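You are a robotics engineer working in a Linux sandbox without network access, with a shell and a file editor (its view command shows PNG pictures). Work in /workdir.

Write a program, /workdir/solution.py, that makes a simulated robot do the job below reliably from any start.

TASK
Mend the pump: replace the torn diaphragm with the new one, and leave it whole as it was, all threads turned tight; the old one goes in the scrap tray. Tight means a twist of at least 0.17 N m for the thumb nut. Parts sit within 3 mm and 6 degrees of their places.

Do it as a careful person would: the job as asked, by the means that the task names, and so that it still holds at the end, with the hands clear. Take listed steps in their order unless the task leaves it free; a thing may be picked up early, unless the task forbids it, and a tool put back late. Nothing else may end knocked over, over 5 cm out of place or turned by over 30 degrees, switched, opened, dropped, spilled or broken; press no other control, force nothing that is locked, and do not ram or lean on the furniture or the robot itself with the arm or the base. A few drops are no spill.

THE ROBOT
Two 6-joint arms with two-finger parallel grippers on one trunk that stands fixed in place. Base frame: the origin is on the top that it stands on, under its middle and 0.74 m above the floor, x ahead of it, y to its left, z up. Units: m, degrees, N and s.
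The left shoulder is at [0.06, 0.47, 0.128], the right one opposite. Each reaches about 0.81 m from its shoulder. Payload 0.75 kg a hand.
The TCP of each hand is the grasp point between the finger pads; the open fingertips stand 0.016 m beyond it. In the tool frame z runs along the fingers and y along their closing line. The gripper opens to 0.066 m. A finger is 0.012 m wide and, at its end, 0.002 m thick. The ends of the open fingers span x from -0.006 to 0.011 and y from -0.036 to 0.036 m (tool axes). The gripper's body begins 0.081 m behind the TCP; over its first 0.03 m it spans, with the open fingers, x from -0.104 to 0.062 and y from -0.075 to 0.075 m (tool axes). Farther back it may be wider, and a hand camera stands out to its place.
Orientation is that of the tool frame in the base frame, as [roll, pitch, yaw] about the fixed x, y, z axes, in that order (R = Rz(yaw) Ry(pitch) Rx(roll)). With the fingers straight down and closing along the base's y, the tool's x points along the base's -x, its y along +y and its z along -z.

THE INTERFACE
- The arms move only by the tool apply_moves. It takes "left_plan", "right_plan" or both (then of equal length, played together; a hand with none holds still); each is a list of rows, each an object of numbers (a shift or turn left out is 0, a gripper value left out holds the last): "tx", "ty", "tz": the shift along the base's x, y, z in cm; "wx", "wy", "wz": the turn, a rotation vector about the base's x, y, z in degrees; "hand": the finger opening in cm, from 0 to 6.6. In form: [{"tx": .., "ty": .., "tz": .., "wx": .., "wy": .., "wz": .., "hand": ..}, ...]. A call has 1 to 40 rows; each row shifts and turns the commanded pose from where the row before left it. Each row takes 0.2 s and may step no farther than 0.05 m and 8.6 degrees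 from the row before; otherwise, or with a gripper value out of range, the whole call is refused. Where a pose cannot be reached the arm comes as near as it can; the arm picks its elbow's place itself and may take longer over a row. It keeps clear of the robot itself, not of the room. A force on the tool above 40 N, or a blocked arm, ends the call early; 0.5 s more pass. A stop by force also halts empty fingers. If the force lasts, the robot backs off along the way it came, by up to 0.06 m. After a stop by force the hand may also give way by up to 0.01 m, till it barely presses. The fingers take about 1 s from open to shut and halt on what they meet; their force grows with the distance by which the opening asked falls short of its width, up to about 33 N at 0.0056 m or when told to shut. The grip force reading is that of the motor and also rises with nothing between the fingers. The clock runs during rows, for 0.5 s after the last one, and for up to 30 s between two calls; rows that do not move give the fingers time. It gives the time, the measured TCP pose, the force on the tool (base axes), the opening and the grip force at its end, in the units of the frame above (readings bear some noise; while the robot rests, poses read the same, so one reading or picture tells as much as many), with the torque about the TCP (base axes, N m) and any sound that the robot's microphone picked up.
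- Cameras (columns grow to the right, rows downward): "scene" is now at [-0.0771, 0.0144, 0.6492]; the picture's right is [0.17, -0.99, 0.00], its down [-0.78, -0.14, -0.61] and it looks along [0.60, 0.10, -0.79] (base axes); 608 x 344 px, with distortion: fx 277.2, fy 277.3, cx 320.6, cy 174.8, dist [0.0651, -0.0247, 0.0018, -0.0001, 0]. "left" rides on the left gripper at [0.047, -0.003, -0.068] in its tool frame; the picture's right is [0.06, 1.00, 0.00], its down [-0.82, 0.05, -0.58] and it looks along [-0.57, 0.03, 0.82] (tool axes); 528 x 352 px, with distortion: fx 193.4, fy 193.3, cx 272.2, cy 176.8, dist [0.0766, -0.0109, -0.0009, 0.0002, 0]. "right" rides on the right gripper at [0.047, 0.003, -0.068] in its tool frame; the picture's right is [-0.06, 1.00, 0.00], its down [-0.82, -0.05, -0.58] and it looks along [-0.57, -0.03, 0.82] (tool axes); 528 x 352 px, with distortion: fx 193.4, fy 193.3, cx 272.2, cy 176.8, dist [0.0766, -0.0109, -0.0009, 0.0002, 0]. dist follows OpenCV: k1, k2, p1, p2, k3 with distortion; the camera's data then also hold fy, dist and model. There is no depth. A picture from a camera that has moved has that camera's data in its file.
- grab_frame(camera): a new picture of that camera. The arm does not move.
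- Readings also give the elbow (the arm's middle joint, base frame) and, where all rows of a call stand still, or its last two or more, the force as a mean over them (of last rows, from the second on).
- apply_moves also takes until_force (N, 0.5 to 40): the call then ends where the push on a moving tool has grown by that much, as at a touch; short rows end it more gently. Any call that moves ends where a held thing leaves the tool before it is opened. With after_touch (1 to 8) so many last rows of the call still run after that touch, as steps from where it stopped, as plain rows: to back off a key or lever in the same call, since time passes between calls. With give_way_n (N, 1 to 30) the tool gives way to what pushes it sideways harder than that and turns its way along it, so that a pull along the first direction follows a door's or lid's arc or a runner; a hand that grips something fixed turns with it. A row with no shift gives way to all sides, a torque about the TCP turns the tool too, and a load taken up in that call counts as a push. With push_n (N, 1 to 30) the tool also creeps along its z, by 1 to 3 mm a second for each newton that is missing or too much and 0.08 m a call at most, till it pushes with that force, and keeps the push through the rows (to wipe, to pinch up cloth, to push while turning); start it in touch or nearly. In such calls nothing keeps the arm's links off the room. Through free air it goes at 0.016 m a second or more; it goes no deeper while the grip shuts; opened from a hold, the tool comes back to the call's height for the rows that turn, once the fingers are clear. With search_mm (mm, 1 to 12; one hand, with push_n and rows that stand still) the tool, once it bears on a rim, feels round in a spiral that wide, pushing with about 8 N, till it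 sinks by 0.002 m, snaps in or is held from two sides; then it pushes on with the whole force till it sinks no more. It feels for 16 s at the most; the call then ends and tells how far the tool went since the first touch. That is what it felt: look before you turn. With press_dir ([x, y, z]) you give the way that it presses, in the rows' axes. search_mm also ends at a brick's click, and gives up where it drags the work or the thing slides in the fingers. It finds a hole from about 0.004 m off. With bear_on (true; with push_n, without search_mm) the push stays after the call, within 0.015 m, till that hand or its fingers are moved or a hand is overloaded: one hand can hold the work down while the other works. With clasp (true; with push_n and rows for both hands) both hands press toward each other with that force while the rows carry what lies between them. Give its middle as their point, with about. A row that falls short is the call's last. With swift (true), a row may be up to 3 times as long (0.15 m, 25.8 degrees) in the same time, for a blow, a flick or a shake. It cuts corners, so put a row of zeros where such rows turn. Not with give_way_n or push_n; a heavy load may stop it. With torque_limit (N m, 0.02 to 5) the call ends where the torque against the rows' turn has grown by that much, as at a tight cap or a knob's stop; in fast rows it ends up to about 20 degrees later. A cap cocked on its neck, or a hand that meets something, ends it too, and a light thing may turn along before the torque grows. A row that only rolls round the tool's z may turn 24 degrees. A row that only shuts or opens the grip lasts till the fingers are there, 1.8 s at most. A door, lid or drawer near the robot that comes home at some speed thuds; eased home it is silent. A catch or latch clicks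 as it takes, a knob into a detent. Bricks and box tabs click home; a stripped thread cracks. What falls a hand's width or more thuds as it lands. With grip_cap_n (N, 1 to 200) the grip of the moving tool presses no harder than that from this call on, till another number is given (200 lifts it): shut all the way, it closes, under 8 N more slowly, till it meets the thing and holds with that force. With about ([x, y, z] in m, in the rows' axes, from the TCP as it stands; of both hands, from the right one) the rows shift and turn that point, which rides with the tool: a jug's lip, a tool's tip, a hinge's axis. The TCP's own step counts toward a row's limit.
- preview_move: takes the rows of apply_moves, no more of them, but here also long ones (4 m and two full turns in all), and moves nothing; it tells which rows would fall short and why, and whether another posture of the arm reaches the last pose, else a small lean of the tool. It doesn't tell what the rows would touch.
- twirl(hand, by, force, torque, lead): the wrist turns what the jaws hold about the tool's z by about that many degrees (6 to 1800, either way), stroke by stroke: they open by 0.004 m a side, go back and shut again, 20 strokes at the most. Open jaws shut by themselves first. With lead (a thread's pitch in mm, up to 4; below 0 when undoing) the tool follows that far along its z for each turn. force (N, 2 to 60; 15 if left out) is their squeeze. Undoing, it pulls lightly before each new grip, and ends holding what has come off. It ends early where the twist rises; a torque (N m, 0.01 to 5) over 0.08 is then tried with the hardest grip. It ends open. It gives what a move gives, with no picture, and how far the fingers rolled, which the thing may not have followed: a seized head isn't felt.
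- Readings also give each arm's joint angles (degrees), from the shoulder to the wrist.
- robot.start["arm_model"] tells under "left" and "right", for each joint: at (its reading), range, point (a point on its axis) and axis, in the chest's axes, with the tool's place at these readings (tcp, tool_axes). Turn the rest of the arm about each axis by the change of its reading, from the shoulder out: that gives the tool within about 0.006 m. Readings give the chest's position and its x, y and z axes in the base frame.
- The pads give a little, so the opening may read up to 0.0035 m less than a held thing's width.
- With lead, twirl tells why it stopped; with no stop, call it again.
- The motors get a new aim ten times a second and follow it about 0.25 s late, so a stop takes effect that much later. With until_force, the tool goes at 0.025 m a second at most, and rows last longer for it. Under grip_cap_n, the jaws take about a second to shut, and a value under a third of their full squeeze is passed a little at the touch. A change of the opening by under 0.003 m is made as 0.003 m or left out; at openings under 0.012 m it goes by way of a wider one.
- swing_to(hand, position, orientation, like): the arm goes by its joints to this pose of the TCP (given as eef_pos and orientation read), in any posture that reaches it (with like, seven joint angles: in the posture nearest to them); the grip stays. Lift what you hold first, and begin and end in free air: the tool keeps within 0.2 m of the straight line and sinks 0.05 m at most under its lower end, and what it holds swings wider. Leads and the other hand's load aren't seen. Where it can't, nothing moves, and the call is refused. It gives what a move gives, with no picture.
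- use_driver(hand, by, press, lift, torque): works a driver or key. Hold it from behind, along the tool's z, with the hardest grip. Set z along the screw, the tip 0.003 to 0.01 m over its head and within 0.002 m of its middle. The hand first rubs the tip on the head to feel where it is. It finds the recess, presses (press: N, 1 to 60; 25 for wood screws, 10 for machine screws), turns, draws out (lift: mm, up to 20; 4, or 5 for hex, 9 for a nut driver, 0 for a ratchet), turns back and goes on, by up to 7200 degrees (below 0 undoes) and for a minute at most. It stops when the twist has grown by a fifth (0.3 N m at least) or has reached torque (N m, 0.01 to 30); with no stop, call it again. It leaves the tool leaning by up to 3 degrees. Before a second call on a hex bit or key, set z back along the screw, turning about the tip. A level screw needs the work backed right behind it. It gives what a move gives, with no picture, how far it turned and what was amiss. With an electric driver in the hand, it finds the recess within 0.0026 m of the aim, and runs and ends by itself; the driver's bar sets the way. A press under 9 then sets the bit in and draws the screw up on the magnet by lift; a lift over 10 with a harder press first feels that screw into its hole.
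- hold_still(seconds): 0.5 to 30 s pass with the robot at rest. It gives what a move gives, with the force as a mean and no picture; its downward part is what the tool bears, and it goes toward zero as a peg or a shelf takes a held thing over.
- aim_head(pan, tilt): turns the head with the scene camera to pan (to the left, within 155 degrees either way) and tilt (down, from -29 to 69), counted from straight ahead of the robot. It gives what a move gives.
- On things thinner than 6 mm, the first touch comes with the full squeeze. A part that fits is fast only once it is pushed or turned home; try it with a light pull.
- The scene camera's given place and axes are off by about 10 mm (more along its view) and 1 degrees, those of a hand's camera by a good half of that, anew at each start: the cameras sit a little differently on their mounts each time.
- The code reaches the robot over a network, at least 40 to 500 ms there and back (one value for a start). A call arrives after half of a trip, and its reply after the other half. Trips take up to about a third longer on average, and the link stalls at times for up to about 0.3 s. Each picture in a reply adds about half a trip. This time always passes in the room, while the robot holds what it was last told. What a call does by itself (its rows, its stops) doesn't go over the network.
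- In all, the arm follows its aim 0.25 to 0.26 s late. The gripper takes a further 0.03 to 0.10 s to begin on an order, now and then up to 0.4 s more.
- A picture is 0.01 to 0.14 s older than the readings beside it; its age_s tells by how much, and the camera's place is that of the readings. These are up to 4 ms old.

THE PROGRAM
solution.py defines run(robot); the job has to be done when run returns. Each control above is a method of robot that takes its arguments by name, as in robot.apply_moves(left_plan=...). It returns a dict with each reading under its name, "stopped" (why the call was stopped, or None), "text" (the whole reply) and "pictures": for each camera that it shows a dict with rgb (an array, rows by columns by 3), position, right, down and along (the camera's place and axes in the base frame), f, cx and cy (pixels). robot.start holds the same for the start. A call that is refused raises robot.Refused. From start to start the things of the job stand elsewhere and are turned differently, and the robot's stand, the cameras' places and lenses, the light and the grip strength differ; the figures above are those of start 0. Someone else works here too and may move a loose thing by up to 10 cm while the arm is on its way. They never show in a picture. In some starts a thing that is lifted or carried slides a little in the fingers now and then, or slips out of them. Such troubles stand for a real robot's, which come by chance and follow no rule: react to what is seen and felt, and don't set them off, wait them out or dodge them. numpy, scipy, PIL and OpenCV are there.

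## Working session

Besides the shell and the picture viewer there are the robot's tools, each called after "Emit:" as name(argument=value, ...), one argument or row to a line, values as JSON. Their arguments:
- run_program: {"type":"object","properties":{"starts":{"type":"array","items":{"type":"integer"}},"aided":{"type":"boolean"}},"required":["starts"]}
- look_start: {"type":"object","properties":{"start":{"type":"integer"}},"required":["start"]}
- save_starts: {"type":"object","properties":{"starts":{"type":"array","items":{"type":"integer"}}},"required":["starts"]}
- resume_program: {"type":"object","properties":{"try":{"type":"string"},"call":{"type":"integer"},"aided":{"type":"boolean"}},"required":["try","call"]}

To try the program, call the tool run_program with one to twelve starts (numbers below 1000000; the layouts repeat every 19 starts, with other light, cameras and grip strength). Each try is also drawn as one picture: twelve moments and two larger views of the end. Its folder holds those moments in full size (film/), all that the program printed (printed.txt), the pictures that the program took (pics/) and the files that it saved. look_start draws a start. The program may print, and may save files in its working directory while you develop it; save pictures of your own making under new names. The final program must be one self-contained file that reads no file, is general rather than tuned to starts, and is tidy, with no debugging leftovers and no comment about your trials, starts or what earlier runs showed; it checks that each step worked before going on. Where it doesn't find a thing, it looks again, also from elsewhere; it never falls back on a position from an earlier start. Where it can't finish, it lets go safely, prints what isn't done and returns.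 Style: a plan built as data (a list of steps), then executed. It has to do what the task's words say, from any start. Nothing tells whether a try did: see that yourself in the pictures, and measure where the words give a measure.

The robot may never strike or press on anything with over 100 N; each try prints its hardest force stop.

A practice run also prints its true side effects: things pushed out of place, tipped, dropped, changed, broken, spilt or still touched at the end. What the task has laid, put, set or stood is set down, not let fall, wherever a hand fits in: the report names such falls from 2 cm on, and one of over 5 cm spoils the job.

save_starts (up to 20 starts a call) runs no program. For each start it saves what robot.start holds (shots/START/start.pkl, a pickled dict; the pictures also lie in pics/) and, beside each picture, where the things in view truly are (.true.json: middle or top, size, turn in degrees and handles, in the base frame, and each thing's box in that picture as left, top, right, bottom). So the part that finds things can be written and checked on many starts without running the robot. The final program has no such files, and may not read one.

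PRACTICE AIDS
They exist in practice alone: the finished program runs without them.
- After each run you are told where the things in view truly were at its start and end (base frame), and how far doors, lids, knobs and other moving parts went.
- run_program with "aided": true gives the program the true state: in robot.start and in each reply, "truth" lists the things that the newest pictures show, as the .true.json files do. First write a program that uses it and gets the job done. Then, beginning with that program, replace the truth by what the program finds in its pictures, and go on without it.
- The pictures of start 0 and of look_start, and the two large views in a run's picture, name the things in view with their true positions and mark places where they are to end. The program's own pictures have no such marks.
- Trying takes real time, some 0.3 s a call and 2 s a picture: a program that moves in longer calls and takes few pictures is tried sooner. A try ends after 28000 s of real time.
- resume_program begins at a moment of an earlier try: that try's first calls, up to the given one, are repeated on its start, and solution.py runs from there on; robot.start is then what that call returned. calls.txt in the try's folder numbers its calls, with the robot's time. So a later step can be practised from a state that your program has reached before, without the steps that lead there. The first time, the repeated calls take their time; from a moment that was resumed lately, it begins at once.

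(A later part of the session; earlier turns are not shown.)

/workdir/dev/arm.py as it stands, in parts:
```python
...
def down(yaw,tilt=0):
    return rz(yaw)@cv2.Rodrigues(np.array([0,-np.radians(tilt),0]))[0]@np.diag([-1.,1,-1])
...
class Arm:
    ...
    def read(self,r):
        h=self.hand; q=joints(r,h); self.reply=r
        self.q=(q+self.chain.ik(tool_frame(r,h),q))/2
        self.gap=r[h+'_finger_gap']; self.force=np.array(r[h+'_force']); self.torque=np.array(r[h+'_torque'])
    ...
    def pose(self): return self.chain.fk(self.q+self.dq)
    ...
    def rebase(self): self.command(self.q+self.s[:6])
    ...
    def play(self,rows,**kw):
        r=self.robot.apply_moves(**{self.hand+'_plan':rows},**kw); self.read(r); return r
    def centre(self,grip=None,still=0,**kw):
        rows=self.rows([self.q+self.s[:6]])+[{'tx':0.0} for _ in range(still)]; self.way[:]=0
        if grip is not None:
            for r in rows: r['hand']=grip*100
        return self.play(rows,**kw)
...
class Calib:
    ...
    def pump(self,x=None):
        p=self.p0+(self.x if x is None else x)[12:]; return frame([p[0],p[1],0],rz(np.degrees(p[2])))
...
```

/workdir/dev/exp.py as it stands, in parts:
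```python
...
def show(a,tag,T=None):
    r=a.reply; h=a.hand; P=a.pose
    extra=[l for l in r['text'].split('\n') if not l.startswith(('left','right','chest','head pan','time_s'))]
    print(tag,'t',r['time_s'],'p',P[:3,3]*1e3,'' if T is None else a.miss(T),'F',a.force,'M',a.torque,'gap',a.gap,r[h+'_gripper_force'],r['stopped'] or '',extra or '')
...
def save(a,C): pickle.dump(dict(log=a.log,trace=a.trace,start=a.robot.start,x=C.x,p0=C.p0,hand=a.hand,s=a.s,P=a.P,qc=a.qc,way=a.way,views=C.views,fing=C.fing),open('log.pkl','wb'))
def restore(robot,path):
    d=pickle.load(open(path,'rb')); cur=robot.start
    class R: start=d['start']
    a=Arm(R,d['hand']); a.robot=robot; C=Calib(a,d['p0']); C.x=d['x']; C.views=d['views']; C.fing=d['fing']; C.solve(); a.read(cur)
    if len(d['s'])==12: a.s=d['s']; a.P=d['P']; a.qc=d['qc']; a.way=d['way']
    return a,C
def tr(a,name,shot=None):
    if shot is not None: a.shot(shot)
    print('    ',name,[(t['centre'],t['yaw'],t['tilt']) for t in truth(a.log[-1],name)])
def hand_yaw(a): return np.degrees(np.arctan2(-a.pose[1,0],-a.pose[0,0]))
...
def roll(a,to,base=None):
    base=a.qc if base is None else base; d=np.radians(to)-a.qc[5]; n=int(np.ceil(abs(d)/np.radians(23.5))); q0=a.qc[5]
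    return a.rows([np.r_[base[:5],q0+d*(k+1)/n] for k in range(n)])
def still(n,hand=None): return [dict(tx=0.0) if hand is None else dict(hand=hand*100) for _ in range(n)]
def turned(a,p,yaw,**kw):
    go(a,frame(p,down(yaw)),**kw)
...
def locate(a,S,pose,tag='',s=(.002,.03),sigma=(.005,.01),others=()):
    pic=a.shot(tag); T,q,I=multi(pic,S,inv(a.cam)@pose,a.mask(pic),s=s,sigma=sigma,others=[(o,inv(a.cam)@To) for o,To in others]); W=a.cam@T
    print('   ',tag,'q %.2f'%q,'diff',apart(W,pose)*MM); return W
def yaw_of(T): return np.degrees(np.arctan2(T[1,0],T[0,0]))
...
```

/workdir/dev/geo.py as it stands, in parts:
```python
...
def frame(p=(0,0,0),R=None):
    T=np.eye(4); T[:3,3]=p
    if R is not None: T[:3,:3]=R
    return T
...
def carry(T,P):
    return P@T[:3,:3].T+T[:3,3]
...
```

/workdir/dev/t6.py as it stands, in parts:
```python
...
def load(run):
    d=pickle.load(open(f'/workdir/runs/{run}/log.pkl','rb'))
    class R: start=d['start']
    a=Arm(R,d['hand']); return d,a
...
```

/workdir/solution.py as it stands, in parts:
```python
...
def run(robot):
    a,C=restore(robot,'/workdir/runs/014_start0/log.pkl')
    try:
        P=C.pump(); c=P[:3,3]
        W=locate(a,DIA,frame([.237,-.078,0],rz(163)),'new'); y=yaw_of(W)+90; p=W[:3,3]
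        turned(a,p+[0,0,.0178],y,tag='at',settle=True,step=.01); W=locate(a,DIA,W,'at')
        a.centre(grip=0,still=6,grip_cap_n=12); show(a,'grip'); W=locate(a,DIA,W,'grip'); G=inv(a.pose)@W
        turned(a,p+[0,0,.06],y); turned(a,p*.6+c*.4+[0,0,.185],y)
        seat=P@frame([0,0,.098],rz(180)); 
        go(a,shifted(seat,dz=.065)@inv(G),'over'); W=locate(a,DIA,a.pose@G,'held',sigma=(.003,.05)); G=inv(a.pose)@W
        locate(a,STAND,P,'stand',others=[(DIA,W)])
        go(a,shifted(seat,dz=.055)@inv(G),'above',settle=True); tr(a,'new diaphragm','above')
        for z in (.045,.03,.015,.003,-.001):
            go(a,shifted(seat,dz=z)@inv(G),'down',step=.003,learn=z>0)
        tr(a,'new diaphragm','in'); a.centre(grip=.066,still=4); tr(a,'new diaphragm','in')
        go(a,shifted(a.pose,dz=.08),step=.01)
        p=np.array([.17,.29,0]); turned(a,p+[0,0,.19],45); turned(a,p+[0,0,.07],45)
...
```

Emit:
resume_program(
  try="014_start0",
  call=218,
  aided=true,
)

```text
start 0: the program crashed; ended at 580 s after 44 calls; force stops 4, the hardest at 62 N; side effects: none; picture: runs/015_start0/film.png
truly, at the start (base frame, m): new diaphragm middle [0.237, -0.078, 0.006], turned 163.0 degrees; valve head middle [0.152, 0.095, 0.124], turned 45.0 degrees; thumb nut middle [0.152, 0.069, 0.146], turned 45.0 degrees; thumb nut middle [0.152, 0.122, 0.146], turned 45.0 degrees; torn diaphragm middle [0.152, 0.095, 0.104], turned 45.0 degrees; mend scrap top [0.401, 0.158, 0.004], turned 76.0 degrees; scrap tray middle [0.401, 0.158, 0.015], turned 76.0 degrees
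truly, at the end (base frame, m): new diaphragm middle [0.215, 0.002, 0.006], turned 142.0 degrees; valve head middle [0.166, 0.291, 0.014], turned 46.0 degrees; thumb nut middle [0.277, 0.202, 0.009], turned 7.0 degrees; thumb nut middle [0.217, 0.221, 0.009], turned -147.0 degrees; torn diaphragm middle [0.4, 0.162, 0.01], turned -14.0 degrees; mend scrap top [0.401, 0.158, 0.004], turned 76.0 degrees; scrap tray middle [0.401, 0.158, 0.015], turned 76.0 degrees; repair leaflet middle [-0.219, 0.074, 0.133], turned 51.0 degrees
  0.11 -0.07 -0.12 -0.25] F [-0.4  0.5  1. ] M [0.07 0.01 0.  ] gap 0.0 0.1  
down t 557.0 p [152.14  95.13 128.  ] [-0.41 -1.26 -0.05 -0.2   0.33  0.06] F [0.6 0.  2.4] M [0.05 0.01 0.02] gap 0.0 0.0  
down t 558.4 p [152.72  95.54 126.22] [ 0.17 -0.85  2.17 -0.04 -0.05  0.04] F [ 0.3  0.2 12.4] M [-0.1   0.06 -0.09] gap 0.0 0.1  
     new diaphragm [([0.215, 0.002, 0.006], 142.0, 0)]
     new diaphragm [([0.215, 0.002, 0.006], 142.0, 0)]
    head q 1.00 diff [-1.    0.26  0.83 -0.08  0.05  0.18]
at t 577.6 p [171.4  285.6   45.71] [ 2.4  -4.66 18.88 -1.72 -0.63 -1.01] F [-1.9  2.1  5. ] M [ 0.02  0.03 -0.01] gap 0.0372 1.2 stopped in row 2 (left hand): the force on the tool passed its limit at 56 N (the readings are from after the stop); the commanded pose is now the measured one ['stops so far: 4, the hardest at 62 N', 'stopped in row 2 (left hand): the force on the tool passed its limit at 56 N (the readings are from after the stop); the commanded pose is now the measured one']
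    at q 1.00 diff [-0.04 -0.31 -0.07 -0.18  0.09  0.16]
grip t 579.8 p [175.71 275.61  65.65]  F [-0.3  0.2 -3.1] M [-0.03 -0.03  0.03] gap 0.0 26.1  ['stops so far: 4, the hardest at 62 N']
    grip q 1.00 diff [-0.44 -0.01  0.43 -0.1   0.03  0.04]
Traceback (most recent call last):
  File "solution.py", line 23, in run
    turned(a,p+[0,0,.195],y); seat=P@frame([0,0,.110])
    ~~~~~~^^^^^^^^^^^^^^^^^^
  File "/workdir/dev/exp.py", line 47, in turned
    go(a,frame(p,down(yaw)),**kw)
    ~~^^^^^^^^^^^^^^^^^^^^^^^^^^^
  File "/workdir/dev/exp.py", line 33, in go
    a.move(T,still=2,**kw)
    ~~~~~~^^^^^^^^^^^^^^^^
  File "/workdir/dev/arm.py", line 85, in move
    def move(self,T,step=0.03,**kw): return self.send(self.line(T,step),**kw)
                                            ~~~~~~~~~^^^^^^^^^^^^^^^^^^^^^^^^
  File "/workdir/dev/arm.py", line 65, in send
    r=self.play(rows,**kw)
  File "/workdir/dev/arm.py", line 50, in play
    r=self.robot.apply_moves(**{self.hand+'_plan':rows},**kw); self.read(r); return r
Refused: row 1 steps farther than a row can; nothing moved
```

```bash
cd /workdir/runs; d=$(ls -d */ | tail -1); echo $d; cat ${d}printed.txt | cut -c1-220 | head -42;  tail -1 ${d}calls.txt
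```

```text
015_start0/
    new q 1.00 diff [-2.16 -1.05  0.19  0.13 -0.04 -0.34]
at t 534.0 p [234.79 -78.65  19.85] [-0.04  0.4   1.86 -0.21 -0.03  0.04] F [ 1.9 -6.1  0.7] M [ 0.09  0.05 -0.03] gap 0.0661 0.1  
    at q 0.94 diff [ 0.55  0.07  0.37  0.09 -0.22  0.49]
grip t 536.2 p [235.68 -79.86  21.15]  F [ 0.5 -1.6  0.6] M [ 0.12  0.05 -0.02] gap 0.0536 9.8  
    grip q 0.93 diff [ 0.45 -0.51  0.98  0.   -0.04 -0.16]
over t 543.6 p [155.15  93.56 176.53] [ 2.79 -1.34 -6.08 -0.28  1.06 -0.24] F [ 1.9 -5.9  1. ] M [ 0.13  0.02 -0.03] gap 0.0 0.1  
    held q 0.32 diff [-0.33 -2.05 -7.4  -1.14 -0.05 -0.64]
    stand q 0.93 diff [-0.24  0.08 -1.15 -0.13 -0.41 -0.25]
above t 549.0 p [152.67  96.59 179.93] [ 0.12  0.2  -0.12 -0.13 -0.1   0.1 ] F [ 0.5 -3.7  0.7] M [ 0.    0.04 -0.02] gap 0.0 0.1  
     new diaphragm [([0.215, 0.002, 0.006], 142.0, 0)]
down t 551.0 p [152.99  95.81 169.79] [ 0.44 -0.58 -0.26  0.1  -0.11  0.02] F [ 0.3 -0.1  1.9] M [0.07 0.02 0.01] gap 0.0 0.1  
down t 553.0 p [153.47  95.54 154.72] [ 0.92 -0.85 -0.33  0.18 -0.06  0.04] F [ 0.5 -0.6  2.6] M [ 0.12  0.   -0.01] gap 0.0 0.0  
down t 555.0 p [152.06  95.36 140.16] [-0.49 -1.03  0.11 -0.07 -0.12 -0.25] F [-0.4  0.5  1. ] M [0.07 0.01 0.  ] gap 0.0 0.1  
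down t 557.0 p [152.14  95.13 128.  ] [-0.41 -1.26 -0.05 -0.2   0.33  0.06] F [0.6 0.  2.4] M [0.05 0.01 0.02] gap 0.0 0.0  
down t 558.4 p [152.72  95.54 126.22] [ 0.17 -0.85  2.17 -0.04 -0.05  0.04] F [ 0.3  0.2 12.4] M [-0.1   0.06 -0.09] gap 0.0 0.1  
     new diaphragm [([0.215, 0.002, 0.006], 142.0, 0)]
     new diaphragm [([0.215, 0.002, 0.006], 142.0, 0)]
    head q 1.00 diff [-1.    0.26  0.83 -0.08  0.05  0.18]
at t 577.6 p [171.4  285.6   45.71] [ 2.4  -4.66 18.88 -1.72 -0.63 -1.01] F [-1.9  2.1  5. ] M [ 0.02  0.03 -0.01] gap 0.0372 1.2 stopped in row 2 (left hand): the force on the tool passed its limit at 56 N (the readings
    at q 1.00 diff [-0.04 -0.31 -0.07 -0.18  0.09  0.16]
grip t 579.8 p [175.71 275.61  65.65]  F [-0.3  0.2 -3.1] M [-0.03 -0.03  0.03] gap 0.0 26.1  ['stops so far: 4, the hardest at 62 N']
    grip q 1.00 diff [-0.44 -0.01  0.43 -0.1   0.03  0.04]
Traceback (most recent call last):
  File "solution.py", line 23, in run
    turned(a,p+[0,0,.195],y); seat=P@frame([0,0,.110])
    ~~~~~~^^^^^^^^^^^^^^^^^^
  File "/workdir/dev/exp.py", line 47, in turned
    go(a,frame(p,down(yaw)),**kw)
    ~~^^^^^^^^^^^^^^^^^^^^^^^^^^^
  File "/workdir/dev/exp.py", line 33, in go
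    a.move(T,still=2,**kw)
    ~~~~~~^^^^^^^^^^^^^^^^
  File "/workdir/dev/arm.py", line 85, in move
    def move(self,T,step=0.03,**kw): return self.send(self.line(T,step),**kw)
                                            ~~~~~~~~~^^^^^^^^^^^^^^^^^^^^^^^^
  File "/workdir/dev/arm.py", line 65, in send
    r=self.play(rows,**kw)
  File "/workdir/dev/arm.py", line 50, in play
261 579.9 s grab_frame
```

```bash
cd /workdir/runs; tail -45 015_start0/calls.txt | head -24; cd ../dev; python3 - <<'EOF'
from t6 import *
d,a=load('015_start0')
for t in d['trace'][:14]:
    a.dq=d['x'][:6]; a.q=t['q']; print(a.pose[:3,3]*1e3,t['gap'],t['F'],np.degrees(t['q']-t['goal']))
EOF
```

```text
217 524.4 s apply_moves
218 524.5 s grab_frame
219 524.7 s grab_frame
220 526.7 s apply_moves
221 527.9 s apply_moves
222 529.1 s apply_moves
223 530.3 s apply_moves
224 531.5 s apply_moves
225 532.7 s apply_moves
226 534.0 s apply_moves
227 534.0 s grab_frame
228 536.2 s apply_moves
229 536.3 s grab_frame
230 537.9 s apply_moves
231 540.6 s apply_moves
232 543.6 s apply_moves
233 543.7 s grab_frame
234 544.0 s grab_frame
235 545.4 s apply_moves
236 546.6 s apply_moves
237 547.8 s apply_moves
238 549.0 s apply_moves
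239 549.1 s grab_frame
240 551.0 s apply_moves
[235.53 -79.23  18.77] 0.0661 [ 1.5 -2.7  2. ] [-0.04 -0.26  0.35 -0.07 -0.38 -0.1 ]
[234.18 -78.5   16.67] 0.0657 [0.3 0.3 5.7] [ 0.06  0.04  0.17 -0.03 -0.04  0.09]
[234.43 -78.9   16.97] 0.0657 [-0.1  0.5  9.4] [ 0.04  0.15 -0.35 -0.03  0.38  0.18]
[234.41 -78.84  16.45] 0.0654 [ 0.7 -4.1 11.8] [ 0.04 -0.    0.1  -0.03 -0.03  0.23]
[234.2  -78.91  17.01] 0.0661 [ 1.6 -6.2 -1.6] [ 0.03 -0.24  0.65  0.06 -0.56 -0.24]
[234.09 -78.35  18.99] 0.0661 [-1.1  1.5 -2.9] [ 0.03  0.05 -0.32  0.05  0.56 -0.03]
[234.79 -78.65  19.85] 0.0661 [ 1.9 -6.1  0.7] [-0.02 -0.07 -0.2   0.04  0.35  0.01]
[235.02 -79.97  60.47] 0.0536 [-0.7  1.2 -3.6] [ 0.02 -0.1   0.13 -0.   -0.37  0.09]
[201.2   -7.39 186.42] 0.0357 [-0.1 -1.8  1.8] [-0.01 -0.24  0.16  0.02  0.39 -0.01]
[155.15  93.56 176.53] 0.0 [ 1.9 -5.9  1. ] [-0.92  0.52  0.5   1.12 -1.03 -1.32]
[152.44  95.33 182.52] 0.0 [-0.3  0.4 -2.8] [ 0.03 -0.19 -0.21  0.04 -0.09  0.34]
[152.93  94.61 177.22] 0.0 [-1.7  4.4 -1.3] [ 0.05  0.67 -0.26 -0.08 -0.01  0.3 ]
[151.94  96.53 179.97] 0.0 [ 1.4 -4.3  0.9] [ 0.01 -0.12  0.17  0.15 -0.16  0.1 ]
[152.67  96.59 179.93] 0.0 [ 0.5 -3.7  0.7] [ 0.   -0.    0.01 -0.07  0.    0.12]
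```

View /workdir/runs/015_start0/film.png

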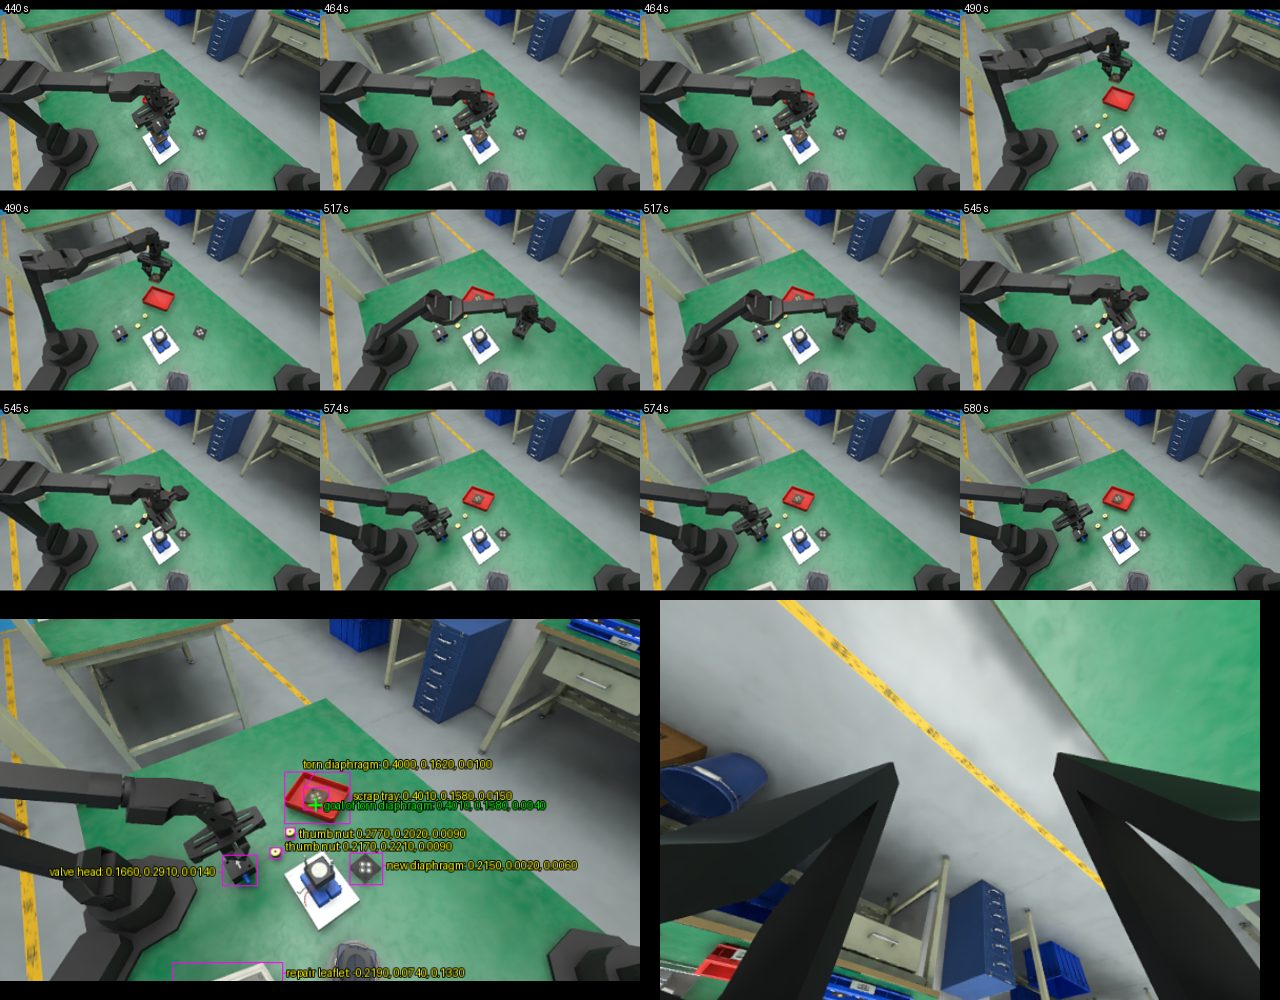

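```bash
cd /workdir; python3 - <<'EOF'
s=open('solution.py').read()
s=s.replace("runs/014_start0/log.pkl')","runs/014_start0/log.pkl'); a.rebase()")
s=s.replace("        W=locate(a,DIA,frame([.237,-.078,0],rz(163)),'new'); y=yaw_of(W)+90; p=W[:3,3]\n","""        turned(a,[.215,.002,.19],-38,grip=.066); turned(a,[.215,.002,.06],-38,grip=.066)
        W=locate(a,DIA,frame([.215,.002,0],rz(142)),'new'); y=yaw_of(W)+180; p=W[:3,3]
""")
s=s.replace("turned(a,p+[0,0,.06],y); turned(a,p*.6+c*.4+[0,0,.185],y)","turned(a,p+[0,0,.185],y,tag='up')").replace("rz(180)); ","rz(180));")
open('solution.py','w').write(s)
EOF
```

```text
(no output)
```

Emit:
resume_program(
  try="015_start0",
  call=232,
  aided=true,
)

```text
start 0: the program ran to its end; ended at 649 s after 80 calls; force stops 1, the hardest at 41 N; side effects: mend nut1 is still touched; picture: runs/016_start0/film.png
truly, at the start (base frame, m): new diaphragm middle [0.237, -0.078, 0.006], turned 163.0 degrees; valve head middle [0.152, 0.095, 0.124], turned 45.0 degrees; thumb nut middle [0.152, 0.069, 0.146], turned 45.0 degrees; thumb nut middle [0.152, 0.122, 0.146], turned 45.0 degrees; torn diaphragm middle [0.152, 0.095, 0.104], turned 45.0 degrees; mend scrap top [0.401, 0.158, 0.004], turned 76.0 degrees; scrap tray middle [0.401, 0.158, 0.015], turned 76.0 degrees
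truly, at the end (base frame, m): new diaphragm middle [0.151, 0.096, 0.104], turned -135.0 degrees; valve head middle [0.152, 0.096, 0.124], turned 45.0 degrees; thumb nut middle [0.277, 0.202, 0.009], turned 7.0 degrees; thumb nut middle [0.153, 0.123, 0.167], turned -147.0 degrees; torn diaphragm middle [0.4, 0.162, 0.01], turned -14.0 degrees; mend scrap top [0.401, 0.158, 0.004], turned 76.0 degrees; scrap tray middle [0.401, 0.158, 0.015], turned 76.0 degrees; repair leaflet middle [-0.219, 0.074, 0.133], turned 51.0 degrees
     new diaphragm [([0.152, 0.095, 0.104], -135.0, 0)]
     new diaphragm [([0.151, 0.096, 0.104], -135.0, 0)]
    head q 1.00 diff [-0.99  0.25  1.09 -0.17  0.12  0.16]
at t 597.4 p [168.89 289.12  27.59] [-0.12 -1.13  0.5  -0.59 -0.34 -0.13] F [ 2.1 -2.3 -1.3] M [0.12 0.02 0.  ] gap 0.0657 0.2  
    at q 0.98 diff [ 0.13 -0.26 -0.1  -0.06 -0.19 -0.22]
grip t 599.6 p [168.74 289.04  27.64]  F [0.3 1.5 0.4] M [-0.1  -0.03 -0.01] gap 0.0536 12.2  
    grip q 0.99 diff [ 0.36 -0.45 -0.02  0.06 -0.1   0.23]
over t 604.5 p [149.7   95.25 190.53] [-1.75  0.72 -1.14  0.38  0.31 -0.29] F [-0.8  4.7 -3.8] M [-0.1  -0.05 -0.05] gap 0.0536 12.1  
    held q 0.93 diff [-0.01  0.08 -0.07  0.04  0.11  0.11]
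    stand q 0.97 diff [-0.04  0.63 -2.29  0.12 -0.01 -0.07]
above t 613.5 p [151.17  94.52 177.94] [-0.23  0.05 -1.8  -0.16 -0.13 -0.17] F [ 0.7 -3.7 -1.2] M [-0.1  -0.04 -0.01] gap 0.0536 12.2  
     valve head [([0.152, 0.096, 0.165], 45.0, 0)]
down t 615.3 p [151.36  95.1  170.62] [-0.04  0.63  0.88  0.07  0.01  0.03] F [-0.2 -0.9  1.8] M [0.12 0.03 0.01] gap 0.0536 12.0  
down t 617.5 p [151.61  94.05 154.94] [ 0.21 -0.42  0.2   0.11  0.03  0.02] F [-0.9  0.6  2.5] M [ 0.11 -0.01  0.03] gap 0.0536 12.4  
down t 619.7 p [151.46  94.68 140.36] [ 0.06  0.21  0.61  0.06  0.02 -0.05] F [ 0.4 -1.   1.2] M [0.12 0.04 0.04] gap 0.0536 12.6  
down t 621.1 p [151.71  94.54 137.17] [ 0.31  0.07  1.42 -0.1  -0.01 -0.06] F [ 0.4  0.  15.2] M [ 0.25  0.17 -0.02] gap 0.0536 12.5  
     valve head [([0.152, 0.096, 0.124], 45.0, 0)]
     valve head [([0.152, 0.096, 0.124], 45.0, 0)]
    nut q 0.79 diff [ 0.19 -3.29 -7.16  0.04  0.    0.  ]
at t 641.9 p [220.86 216.4   17.14] [ 0.66 -0.31  4.3  -0.14 -0.39  0.36] F [-3.3  5.2 10.9] M [-0.03  0.27 -0.03] gap 0.0407 0.6  ['stops so far: 1, the hardest at 41 N']
    at q 0.79 diff [-0.96  3.21  7.17 -0.06 -0.02  1.63]
grip t 644.2 p [222.49 215.89  17.93]  F [-1.6  0.8  0.8] M [-0.08 -0.06  0.  ] gap 0.0224 12.1  ['stops so far: 1, the hardest at 41 N']
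    grip q 0.81 diff [ 2.39 -0.23  0.28 -0.07 -0.03 -1.58]
over t 648.5 p [154.66 118.96 175.37] [ 1.56  1.52 -5.27  0.65  0.02  0.08] F [-0.7  4.1 -2.7] M [-0.11  0.03  0.03] gap 0.0224 12.7  ['stops so far: 1, the hardest at 41 N']
    held q 0.78 diff [ 0.07  0.03  0.14 -0.18 -0.06 -0.  ]
[[-0.25  0.97 -0.    0.  ]
 [ 0.97  0.25  0.01  0.  ]
 [ 0.01  0.   -1.    0.02]
 [ 0.    0.    0.    1.  ]]
     thumb nut [([0.277, 0.202, 0.009], 7.0, 0), ([0.153, 0.123, 0.167], -147.0, 1)]
```

```bash
cd /workdir/runs; d=$(ls -d */ | tail -1); echo $d; cat ${d}printed.txt | cut -c1-220 | head -32;  tail -1 ${d}calls.txt
```

```text
016_start0/
    new q 0.06 diff [ 4.65 -3.09 -3.38 -0.   -0.   -1.26]
at t 557.1 p [219.74  -0.52  16.72] [ 0.09  0.57  2.3   0.03 -0.02  0.25] F [-4.   7.  19.7] M [ 0.82 -0.23  0.15] gap 0.0661 1.3  
    at q 0.08 diff [-0.   -1.14 -0.26 -0.01  0.    0.63]
grip t 559.4 p [222.55  -0.04  16.78]  F [0.5 5.1 5.7] M [0.38 0.   0.11] gap 0.0475 2.3  
    grip q 0.07 diff [-1.59  0.96 -3.29 -0.    0.   -1.58]
up t 562.3 p [222.04  -4.62 174.28] [ 2.39 -3.52 -7.34  0.01  0.11 -0.36] F [-2.4  6.  -0.8] M [-0.02 -0.05 -0.03] gap 0.0 7.0  
over t 566.1 p [150.24 100.68 192.04] [-1.07  0.99  5.32 -0.99 -0.43  0.09] F [ 1.5 -5.7  1.4] M [ 0.03 -0.01  0.  ] gap 0.0 6.2  
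    held q 0.29 diff [ 1.66 -3.39 -2.04  0.05  0.02  0.7 ]
    stand q 0.95 diff [ 0.2   0.13 -2.09  0.24 -0.3   0.02]
above t 569.1 p [149.75 102.96 178.63] [-0.01 -0.13 -0.2  -0.34 -0.08  0.04] F [ 0.8 -5.5  1.7] M [0.1  0.12 0.02] gap 0.0 6.4  
     new diaphragm [([0.152, 0.095, 0.104], -135.0, 0)]
down t 571.1 p [149.97 103.19 168.3 ] [ 0.21  0.1  -0.52 -0.03 -0.04 -0.07] F [ 1.  -0.9  2.7] M [0.08 0.03 0.  ] gap 0.0 6.2  
down t 573.1 p [150.03 103.63 153.82] [ 0.27  0.54 -0.    0.21 -0.01  0.06] F [ 0.1 -1.2  2.6] M [ 0.13  0.06 -0.02] gap 0.0 6.5  
down t 575.3 p [150.21 103.17 138.77] [ 0.46  0.08 -0.06  0.33  0.01  0.05] F [ 0.2 -1.   1.9] M [ 0.1   0.02 -0.05] gap 0.0 6.0  
down t 577.1 p [147.12 101.04 128.49] [-2.64 -2.05  1.67 -0.57  0.2  -0.26] F [-1.1 -2.8  6.2] M [ 0.23 -0.06  0.02] gap 0.0 7.0  
down t 578.7 p [147.21 100.15 126.87] [-2.55 -2.94  4.05 -0.95  0.17  0.05] F [-3.8 -5.1 17.7] M [ 0.44 -0.15  0.05] gap 0.0 6.4  
     new diaphragm [([0.152, 0.095, 0.104], -135.0, 0)]
     new diaphragm [([0.151, 0.096, 0.104], -135.0, 0)]
    head q 1.00 diff [-0.99  0.25  1.09 -0.17  0.12  0.16]
at t 597.4 p [168.89 289.12  27.59] [-0.12 -1.13  0.5  -0.59 -0.34 -0.13] F [ 2.1 -2.3 -1.3] M [0.12 0.02 0.  ] gap 0.0657 0.2  
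    at q 0.98 diff [ 0.13 -0.26 -0.1  -0.06 -0.19 -0.22]
grip t 599.6 p [168.74 289.04  27.64]  F [0.3 1.5 0.4] M [-0.1  -0.03 -0.01] gap 0.0536 12.2  
    grip q 0.99 diff [ 0.36 -0.45 -0.02  0.06 -0.1   0.23]
over t 604.5 p [149.7   95.25 190.53] [-1.75  0.72 -1.14  0.38  0.31 -0.29] F [-0.8  4.7 -3.8] M [-0.1  -0.05 -0.05] gap 0.0536 12.1  
    held q 0.93 diff [-0.01  0.08 -0.07  0.04  0.11  0.11]
    stand q 0.97 diff [-0.04  0.63 -2.29  0.12 -0.01 -0.07]
above t 613.5 p [151.17  94.52 177.94] [-0.23  0.05 -1.8  -0.16 -0.13 -0.17] F [ 0.7 -3.7 -1.2] M [-0.1  -0.04 -0.01] gap 0.0536 12.2  
     valve head [([0.152, 0.096, 0.165], 45.0, 0)]
down t 615.3 p [151.36  95.1  170.62] [-0.04  0.63  0.88  0.07  0.01  0.03] F [-0.2 -0.9  1.8] M [0.12 0.03 0.01] gap 0.0536 12.0  
down t 617.5 p [151.61  94.05 154.94] [ 0.21 -0.42  0.2   0.11  0.03  0.02] F [-0.9  0.6  2.5] M [ 0.11 -0.01  0.03] gap 0.0536 12.4  
down t 619.7 p [151.46  94.68 140.36] [ 0.06  0.21  0.61  0.06  0.02 -0.05] F [ 0.4 -1.   1.2] M [0.12 0.04 0.04] gap 0.0536 12.6  
down t 621.1 p [151.71  94.54 137.17] [ 0.31  0.07  1.42 -0.1  -0.01 -0.06] F [ 0.4  0.  15.2] M [ 0.25  0.17 -0.02] gap 0.0536 12.5  
312 648.8 s grab_frame
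```

```bash
cd /workdir; cat > solution.py <<'EOF'
import sys; sys.path.insert(0,'/workdir/dev')
from exp import *
def run(robot):
    a,C=restore(robot,'/workdir/runs/016_start0/log.pkl'); a.rebase()
    try:
        P=C.pump(); c=P[:3,3]; n=carry(P,np.array([STUD,STUD,0])); y=hand_yaw(a)
        G=pickle.load(open('/workdir/runs/016_start0/G.pkl','rb')); print(G[:3,3]*1e3)
        off=down(y)@G[:3,3]
        for dx,dy in ((0,0),(1,0),(0,1.5),(-1.5,0),(0,-2),(2.5,0),(0,0)):
            p=n+[dx*1e-3,dy*1e-3,0]-off; print('--',dx,dy)
            turned(a,p+[0,0,.160],y); turned(a,p+[0,0,.153],y,settle=True,tag='above')
            for z in (.146,.1415):
                turned(a,p+[0,0,z],y,step=.002,tag='down',learn=False)
            tr(a,'thumb nut','in')
    finally: save(a,C)
EOF
```

```text
(no output)
```

Emit:
resume_program(
  try="016_start0",
  call=312,
  aided=true,
)

```text
start 0: the program ran to its end; ended at 739 s after 74 calls; force stops 1, the hardest at 41 N; side effects: mend nut1 is still touched; picture: runs/017_start0/film.png
truly, at the start (base frame, m): new diaphragm middle [0.237, -0.078, 0.006], turned 163.0 degrees; valve head middle [0.152, 0.095, 0.124], turned 45.0 degrees; thumb nut middle [0.152, 0.069, 0.146], turned 45.0 degrees; thumb nut middle [0.152, 0.122, 0.146], turned 45.0 degrees; torn diaphragm middle [0.152, 0.095, 0.104], turned 45.0 degrees; mend scrap top [0.401, 0.158, 0.004], turned 76.0 degrees; scrap tray middle [0.401, 0.158, 0.015], turned 76.0 degrees
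truly, at the end (base frame, m): new diaphragm middle [0.151, 0.096, 0.104], turned -135.0 degrees; valve head middle [0.152, 0.096, 0.124], turned 45.0 degrees; thumb nut middle [0.277, 0.202, 0.009], turned 7.0 degrees; thumb nut middle [0.152, 0.122, 0.151], turned -147.0 degrees; torn diaphragm middle [0.4, 0.162, 0.01], turned -14.0 degrees; mend scrap top [0.401, 0.158, 0.004], turned 76.0 degrees; scrap tray middle [0.401, 0.158, 0.015], turned 76.0 degrees; repair leaflet middle [-0.219, 0.074, 0.133], turned 51.0 degrees
), ([0.152, 0.121, 0.151], -147.0, 0)]
-- -1.5 0
above t 694.8 p [151.58 117.32 170.67] [-0.12 -0.05  0.19 -0.21 -0.11  0.11] F [ 0.5 -3.2  0.2] M [ 0.1  -0.02 -0.01] gap 0.0224 15.3  ['stops so far: 1, the hardest at 41 N']
down t 696.6 p [153.15 117.71 163.56] [ 1.46  0.33  0.08  0.16 -0.12  0.14] F [ 0.7  2.  13.4] M [ 0.16 -0.03  0.01] gap 0.0224 15.3  ['stops so far: 1, the hardest at 41 N']
down t 698.2 p [153.2  117.37 162.05] [ 1.51  0.    3.07 -0.03 -0.17  0.09] F [ 2.4  3.  16.7] M [0.22 0.04 0.  ] gap 0.0224 15.3  ['stops so far: 1, the hardest at 41 N']
     thumb nut [([0.277, 0.202, 0.009], 7.0, 0), ([0.152, 0.122, 0.151], -147.0, 0)]
-- 0 -2
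above t 707.9 p [152.79 116.21 170.35] [-0.4   0.83 -0.13  0.16 -0.12  0.05] F [ 1.3 -2.5 -1.7] M [0.09 0.04 0.01] gap 0.0224 15.1  ['stops so far: 1, the hardest at 41 N']
down t 709.8 p [153.71 116.63 165.27] [0.52 1.25 1.79 0.08 0.   0.06] F [ 1.2 -1.  18.2] M [0.24 0.04 0.06] gap 0.0224 15.2  ['stops so far: 1, the hardest at 41 N']
down t 711.6 p [153.52 116.8  160.78] [ 0.33  1.43  1.8  -0.17 -0.06  0.1 ] F [ 2.6 -1.1 15.6] M [ 0.16  0.03 -0.03] gap 0.0224 15.1  ['stops so far: 1, the hardest at 41 N']
     thumb nut [([0.277, 0.202, 0.009], 7.0, 0), ([0.152, 0.122, 0.151], -147.0, 0)]
-- 2.5 0
above t 721.3 p [160.72 115.24 175.03] [ 5.03 -2.13  4.56 -1.06 -0.97  0.15] F [-0.3  0.2 -3. ] M [0.06 0.04 0.  ] gap 0.0224 15.6  ['stops so far: 1, the hardest at 41 N']
down t 723.8 p [161.2  114.97 167.78] [ 5.5  -2.4   4.3  -0.89 -1.02  0.22] F [ 2.8 -1.7 12.8] M [ 0.16  0.01 -0.01] gap 0.0224 15.1  ['stops so far: 1, the hardest at 41 N']
down t 726.0 p [161.65 113.35 165.71] [ 5.96 -4.03  6.73 -1.47 -1.18  0.22] F [ 3.1 -4.3 13.9] M [0.15 0.06 0.02] gap 0.0224 15.3  ['stops so far: 1, the hardest at 41 N']
     thumb nut [([0.277, 0.202, 0.009], 7.0, 0), ([0.161, 0.117, 0.152], -147.0, 14)]
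-- 0 0
above t 735.7 p [153.26 116.97 169.33] [ 0.06 -0.4  -1.14 -0.18 -0.01 -0.13] F [  2.3 -10.1  -5.2] M [-0.25 -0.09  0.02] gap 0.0224 15.4  ['stops so far: 1, the hardest at 41 N']
down t 737.3 p [153.43 117.49 165.01] [ 0.23  0.12  1.54 -0.2  -0.12 -0.1 ] F [-0.3 -4.5 11.7] M [ 0.17 -0.02  0.02] gap 0.0224 14.9  ['stops so far: 1, the hardest at 41 N']
down t 739.1 p [153.49 117.28 165.12] [ 0.3  -0.09  6.15 -0.69 -0.24 -0.1 ] F [ 1.1 -2.3 17.3] M [ 0.22  0.02 -0.04] gap 0.0224 15.1  ['stops so far: 1, the hardest at 41 N']
     thumb nut [([0.277, 0.202, 0.009], 7.0, 0), ([0.152, 0.122, 0.151], -147.0, 0)]
```

```bash
cd /workdir/runs; d=$(ls -d */ | tail -1); echo $d; cat ${d}printed.txt | cut -c1-160 | head -42;  tail -1 ${d}calls.txt
```

```text
017_start0/
[ 4.    0.06 17.48]
-- 0 0
above t 658.2 p [153.25 117.   170.66] [ 0.06 -0.37  0.18 -0.25  0.07 -0.02] F [ 0.2 -1.5 -1.6] M [ 0.   -0.05 -0.02] gap 0.0224 12.8  ['stops so far: 1, the ha
down t 660.0 p [153.29 117.88 160.28] [ 0.1   0.5  -3.2   0.23  0.2   0.07] F [ 1.2 -1.9  7.2] M [ 0.12  0.02 -0.03] gap 0.0224 12.0  ['stops so far: 1, the har
down t 661.2 p [153.26 117.87 160.42] [ 0.07  0.5   1.45 -0.01 -0.07  0.05] F [ 2.2 -3.7  4.7] M [0.15 0.17 0.  ] gap 0.0224 12.0  ['stops so far: 1, the hardes
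     thumb nut [([0.277, 0.202, 0.009], 7.0, 0), ([0.152, 0.122, 0.151], -147.0, 0)]
-- 1 0
above t 671.0 p [154.07 117.2  170.94] [-0.13 -0.18  0.46  0.09 -0.25 -0.01] F [ 1.9 -2.8 11.3] M [-0.19 -0.03  0.01] gap 0.0224 12.2  ['stops so far: 1, the ha
down t 672.8 p [153.1  117.7  162.52] [-1.09  0.32 -0.96  0.6   0.39 -0.06] F [-1.7  1.  14.5] M [0.18 0.02 0.01] gap 0.0224 11.9  ['stops so far: 1, the hardes
down t 674.2 p [153.4  117.87 162.53] [-0.79  0.49  3.55 -0.27  0.17 -0.02] F [ 0.  -4.9  7.7] M [0.21 0.1  0.  ] gap 0.0224 12.8  ['stops so far: 1, the hardes
     thumb nut [([0.277, 0.202, 0.009], 7.0, 0), ([0.152, 0.122, 0.151], -147.0, 0)]
-- 0 1.5
above t 685.0 p [152.78 119.66 170.36] [-0.41  0.79 -0.12  0.04  0.14 -0.22] F [-2.4  8.  -3.2] M [0.06 0.03 0.02] gap 0.022 14.8  ['stops so far: 1, the hardes
down t 686.8 p [152.98 118.8  166.31] [-0.21 -0.07  2.83 -0.1  -0.3  -0.27] F [-2.3  5.7 16.3] M [ 0.28  0.12 -0.01] gap 0.0224 14.9  ['stops so far: 1, the har
down t 688.6 p [153.25 117.35 163.61] [ 0.06 -1.53  4.63 -0.66 -0.34 -0.06] F [-1.7  3.  18.1] M [0.2  0.06 0.02] gap 0.0224 15.1  ['stops so far: 1, the hardes
     thumb nut [([0.277, 0.202, 0.009], 7.0, 0), ([0.152, 0.121, 0.151], -147.0, 0)]
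-- -1.5 0
above t 694.8 p [151.58 117.32 170.67] [-0.12 -0.05  0.19 -0.21 -0.11  0.11] F [ 0.5 -3.2  0.2] M [ 0.1  -0.02 -0.01] gap 0.0224 15.3  ['stops so far: 1, the ha
down t 696.6 p [153.15 117.71 163.56] [ 1.46  0.33  0.08  0.16 -0.12  0.14] F [ 0.7  2.  13.4] M [ 0.16 -0.03  0.01] gap 0.0224 15.3  ['stops so far: 1, the har
down t 698.2 p [153.2  117.37 162.05] [ 1.51  0.    3.07 -0.03 -0.17  0.09] F [ 2.4  3.  16.7] M [0.22 0.04 0.  ] gap 0.0224 15.3  ['stops so far: 1, the hardes
     thumb nut [([0.277, 0.202, 0.009], 7.0, 0), ([0.152, 0.122, 0.151], -147.0, 0)]
-- 0 -2
above t 707.9 p [152.79 116.21 170.35] [-0.4   0.83 -0.13  0.16 -0.12  0.05] F [ 1.3 -2.5 -1.7] M [0.09 0.04 0.01] gap 0.0224 15.1  ['stops so far: 1, the harde
down t 709.8 p [153.71 116.63 165.27] [0.52 1.25 1.79 0.08 0.   0.06] F [ 1.2 -1.  18.2] M [0.24 0.04 0.06] gap 0.0224 15.2  ['stops so far: 1, the hardest at 4
down t 711.6 p [153.52 116.8  160.78] [ 0.33  1.43  1.8  -0.17 -0.06  0.1 ] F [ 2.6 -1.1 15.6] M [ 0.16  0.03 -0.03] gap 0.0224 15.1  ['stops so far: 1, the har
     thumb nut [([0.277, 0.202, 0.009], 7.0, 0), ([0.152, 0.122, 0.151], -147.0, 0)]
-- 2.5 0
above t 721.3 p [160.72 115.24 175.03] [ 5.03 -2.13  4.56 -1.06 -0.97  0.15] F [-0.3  0.2 -3. ] M [0.06 0.04 0.  ] gap 0.0224 15.6  ['stops so far: 1, the harde
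down t 723.8 p [161.2  114.97 167.78] [ 5.5  -2.4   4.3  -0.89 -1.02  0.22] F [ 2.8 -1.7 12.8] M [ 0.16  0.01 -0.01] gap 0.0224 15.1  ['stops so far: 1, the har
down t 726.0 p [161.65 113.35 165.71] [ 5.96 -4.03  6.73 -1.47 -1.18  0.22] F [ 3.1 -4.3 13.9] M [0.15 0.06 0.02] gap 0.0224 15.3  ['stops so far: 1, the hardes
     thumb nut [([0.277, 0.202, 0.009], 7.0, 0), ([0.161, 0.117, 0.152], -147.0, 14)]
-- 0 0
above t 735.7 p [153.26 116.97 169.33] [ 0.06 -0.4  -1.14 -0.18 -0.01 -0.13] F [  2.3 -10.1  -5.2] M [-0.25 -0.09  0.02] gap 0.0224 15.4  ['stops so far: 1, the
down t 737.3 p [153.43 117.49 165.01] [ 0.23  0.12  1.54 -0.2  -0.12 -0.1 ] F [-0.3 -4.5 11.7] M [ 0.17 -0.02  0.02] gap 0.0224 14.9  ['stops so far: 1, the har
down t 739.1 p [153.49 117.28 165.12] [ 0.3  -0.09  6.15 -0.69 -0.24 -0.1 ] F [ 1.1 -2.3 17.3] M [ 0.22  0.02 -0.04] gap 0.0224 15.1  ['stops so far: 1, the har
     thumb nut [([0.277, 0.202, 0.009], 7.0, 0), ([0.152, 0.122, 0.151], -147.0, 0)]
386 739.2 s grab_frame
```

```bash
cd /workdir; sed -i "s/extra=\[l for l in r\['text'\].split('\\\\n') if not l.startswith(('left'/extra=[l for l in r['text'].split('\\\\n') if not l.startswith(('stops so','left'/" dev/exp.py; grep -n "extra=" dev/exp.py; cat > solution.py <<'EOF'
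import sys; sys.path.insert(0,'/workdir/dev')
from exp import *
def run(robot):
    a,C=restore(robot,'/workdir/runs/016_start0/log.pkl'); a.rebase()
    try:
        P=C.pump(); c=P[:3,3]; n=carry(P,np.array([STUD,STUD,0])); y=hand_yaw(a)
        G=pickle.load(open('/workdir/runs/016_start0/G.pkl','rb'))
        p=n-down(y)@G[:3,3]
        turned(a,p+[0,0,.160],y); turned(a,p+[0,0,.153],y,settle=True,tag='above')
        for z in (.146,.142):
            turned(a,p+[0,0,z],y,step=.002,tag='down',learn=False)
        a.centre(grip=.034,still=3); tr(a,'thumb nut','in')
        turned(a,n+[0,0,.160],y,settle=True,tag='centre'); a.centre(); a.play(roll(a,140)+still(1)); show(a,'back')
        for k in range(11):
            a.play(still(2,0)+roll(a,-140)+still(3),grip_cap_n=6); show(a,'stroke'); print('      q6',np.degrees(a.q[5]),a.reply.get('left_mean torque'))
            tr(a,'thumb nut','stroke')
            a.play(still(1,.032)+roll(a,140))
    finally: save(a,C)
EOF
```

```text
9:    extra=[l for l in r['text'].split('\n') if not l.startswith(('stops so','left','right','chest','head pan','time_s'))]
```

Emit:
resume_program(
  try="016_start0",
  call=312,
  aided=true,
)

```text
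start 0: the program ran to its end; ended at 770 s after 55 calls; force stops 0; side effects: none; picture: runs/018_start0/film.png
truly, at the start (base frame, m): new diaphragm middle [0.237, -0.078, 0.006], turned 163.0 degrees; valve head middle [0.152, 0.095, 0.124], turned 45.0 degrees; thumb nut middle [0.152, 0.069, 0.146], turned 45.0 degrees; thumb nut middle [0.152, 0.122, 0.146], turned 45.0 degrees; torn diaphragm middle [0.152, 0.095, 0.104], turned 45.0 degrees; mend scrap top [0.401, 0.158, 0.004], turned 76.0 degrees; scrap tray middle [0.401, 0.158, 0.015], turned 76.0 degrees
truly, at the end (base frame, m): new diaphragm middle [0.151, 0.096, 0.104], turned -135.0 degrees; valve head middle [0.152, 0.096, 0.124], turned 45.0 degrees; thumb nut middle [0.277, 0.202, 0.009], turned 7.0 degrees; thumb nut middle [0.152, 0.122, 0.147], turned -127.0 degrees; torn diaphragm middle [0.4, 0.162, 0.01], turned -14.0 degrees; scrap tray middle [0.401, 0.158, 0.015], turned 76.0 degrees; repair leaflet middle [-0.219, 0.074, 0.133], turned 51.0 degrees
] gap 0.0346 0.0  
back t 675.7 p [151.67 121.76 159.91]  F [ 1.3 -2.6  0.8] M [ 0.06  0.03 -0.03] gap 0.0346 0.1  
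stroke t 680.5 p [152.18 120.99 159.82]  F [ 1.  -3.   0.5] M [-0.11 -0.1   0.01] gap 0.0224 6.1  
      q6 -139.87828194731685 None
     thumb nut [([0.277, 0.202, 0.009], 7.0, 0), ([0.152, 0.122, 0.151], -69.0, 0)]
stroke t 688.9 p [151.99 121.58 159.46]  F [ 0.7  0.4 -0.5] M [-0.11 -0.01  0.  ] gap 0.0236 6.6  
      q6 -139.69786459773897 None
     thumb nut [([0.277, 0.202, 0.009], 7.0, 0), ([0.152, 0.122, 0.15], 13.0, 0)]
stroke t 697.5 p [153.15 120.84 159.88]  F [ 2.1 -3.3 -0.3] M [-0.04 -0.09  0.02] gap 0.0224 4.2  
      q6 -140.02065503707448 None
     thumb nut [([0.277, 0.202, 0.009], 7.0, 0), ([0.152, 0.122, 0.149], 111.0, 0)]
stroke t 705.8 p [152.03 121.47 159.47]  F [ 0.6 -1.4  0.2] M [-0.09  0.08  0.05] gap 0.0232 6.9  
      q6 -139.8042907382624 None
     thumb nut [([0.277, 0.202, 0.009], 7.0, 0), ([0.152, 0.122, 0.149], -168.0, 0)]
stroke t 714.0 p [152.59 121.18 159.53]  F [ 0.1 -2.5 -0.2] M [-0.09 -0.08  0.01] gap 0.0224 4.1  
      q6 -139.6963438971572 None
     thumb nut [([0.277, 0.202, 0.009], 7.0, 0), ([0.152, 0.122, 0.148], -70.0, 0)]
stroke t 722.3 p [151.97 121.37 159.61]  F [ 0.4 -1.7 -0.3] M [-0.07  0.04  0.03] gap 0.0236 6.4  
      q6 -139.76282613877328 None
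     thumb nut [([0.277, 0.202, 0.009], 7.0, 0), ([0.152, 0.122, 0.148], 12.0, 0)]
stroke t 730.7 p [152.85 120.8  159.88]  F [ 1.3 -2.8  0.4] M [-0.06 -0.08 -0.01] gap 0.0224 4.1  
      q6 -139.6210686542372 None
     thumb nut [([0.277, 0.202, 0.009], 7.0, 0), ([0.152, 0.122, 0.147], 110.0, 0)]
stroke t 739.2 p [151.81 121.63 159.51]  F [-0.3  0.8  0.7] M [-0.05  0.02  0.06] gap 0.0236 5.0  
      q6 -139.78241795170882 None
     thumb nut [([0.277, 0.202, 0.009], 7.0, 0), ([0.152, 0.122, 0.147], -117.0, 0)]
stroke t 748.1 p [155.75 118.89 160.61]  F [ 5.5 -7.8 -0.5] M [-0.13 -0.07  0.08] gap 0.0224 4.9  
      q6 -139.6499259648944 None
     thumb nut [([0.277, 0.202, 0.009], 7.0, 0), ([0.152, 0.122, 0.147], -122.0, 0)]
stroke t 756.9 p [154.23 119.96 160.11]  F [ 2.7 -4.5 -1. ] M [-0.07 -0.06  0.12] gap 0.0236 5.5  
      q6 -139.28901955181595 None
     thumb nut [([0.277, 0.202, 0.009], 7.0, 0), ([0.152, 0.122, 0.147], -124.0, 0)]
stroke t 766.4 p [156.4  118.71 160.16]  F [ 5.8 -7.6 -0.3] M [-0.15 -0.12  0.12] gap 0.022 6.3  
      q6 -139.60829780075173 None
     thumb nut [([0.277, 0.202, 0.009], 7.0, 0), ([0.152, 0.122, 0.147], -127.0, 0)]
```

```bash
cd /workdir/runs; d=$(ls -d */ | tail -1); echo $d; cat ${d}printed.txt | cut -c1-160 | head -22;  tail -1 ${d}calls.txt
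```

```text
018_start0/
above t 659.6 p [153.25 116.74 171.65] [ 0.06 -0.64  1.17 -0.47 -0.09  0.07] F [ 0.7 -3.3 -1. ] M [-0.03  0.   -0.02] gap 0.0224 12.5  
down t 661.6 p [153.27 118.02 161.31] [ 0.08  0.65 -2.16  0.23 -0.    0.05] F [-0.2 -1.   1.1] M [0.13 0.04 0.06] gap 0.0224 12.4  
down t 662.8 p [153.46 117.45 159.28] [ 0.27  0.07 -0.19  0.09 -0.04  0.05] F [-0.1 -0.2 11.9] M [0.15 0.06 0.05] gap 0.0224 12.5  
     thumb nut [([0.277, 0.202, 0.009], 7.0, 0), ([0.152, 0.122, 0.151], -147.0, 0)]
centre t 672.8 p [151.84 121.67 160.26] [-0.41  0.41  0.26 -0.23 -0.02 -0.09] F [ 0.3 -2.5  1.3] M [ 0.01 -0.05  0.  ] gap 0.0346 0.0  
back t 675.7 p [151.67 121.76 159.91]  F [ 1.3 -2.6  0.8] M [ 0.06  0.03 -0.03] gap 0.0346 0.1  
stroke t 680.5 p [152.18 120.99 159.82]  F [ 1.  -3.   0.5] M [-0.11 -0.1   0.01] gap 0.0224 6.1  
      q6 -139.87828194731685 None
     thumb nut [([0.277, 0.202, 0.009], 7.0, 0), ([0.152, 0.122, 0.151], -69.0, 0)]
stroke t 688.9 p [151.99 121.58 159.46]  F [ 0.7  0.4 -0.5] M [-0.11 -0.01  0.  ] gap 0.0236 6.6  
      q6 -139.69786459773897 None
     thumb nut [([0.277, 0.202, 0.009], 7.0, 0), ([0.152, 0.122, 0.15], 13.0, 0)]
stroke t 697.5 p [153.15 120.84 159.88]  F [ 2.1 -3.3 -0.3] M [-0.04 -0.09  0.02] gap 0.0224 4.2  
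      q6 -140.02065503707448 None
     thumb nut [([0.277, 0.202, 0.009], 7.0, 0), ([0.152, 0.122, 0.149], 111.0, 0)]
stroke t 705.8 p [152.03 121.47 159.47]  F [ 0.6 -1.4  0.2] M [-0.09  0.08  0.05] gap 0.0232 6.9  
      q6 -139.8042907382624 None
     thumb nut [([0.277, 0.202, 0.009], 7.0, 0), ([0.152, 0.122, 0.149], -168.0, 0)]
stroke t 714.0 p [152.59 121.18 159.53]  F [ 0.1 -2.5 -0.2] M [-0.09 -0.08  0.01] gap 0.0224 4.1  
      q6 -139.6963438971572 None
     thumb nut [([0.277, 0.202, 0.009], 7.0, 0), ([0.152, 0.122, 0.148], -70.0, 0)]
stroke t 722.3 p [151.97 121.37 159.61]  F [ 0.4 -1.7 -0.3] M [-0.07  0.04  0.03] gap 0.0236 6.4  
367 770.4 s apply_moves
```

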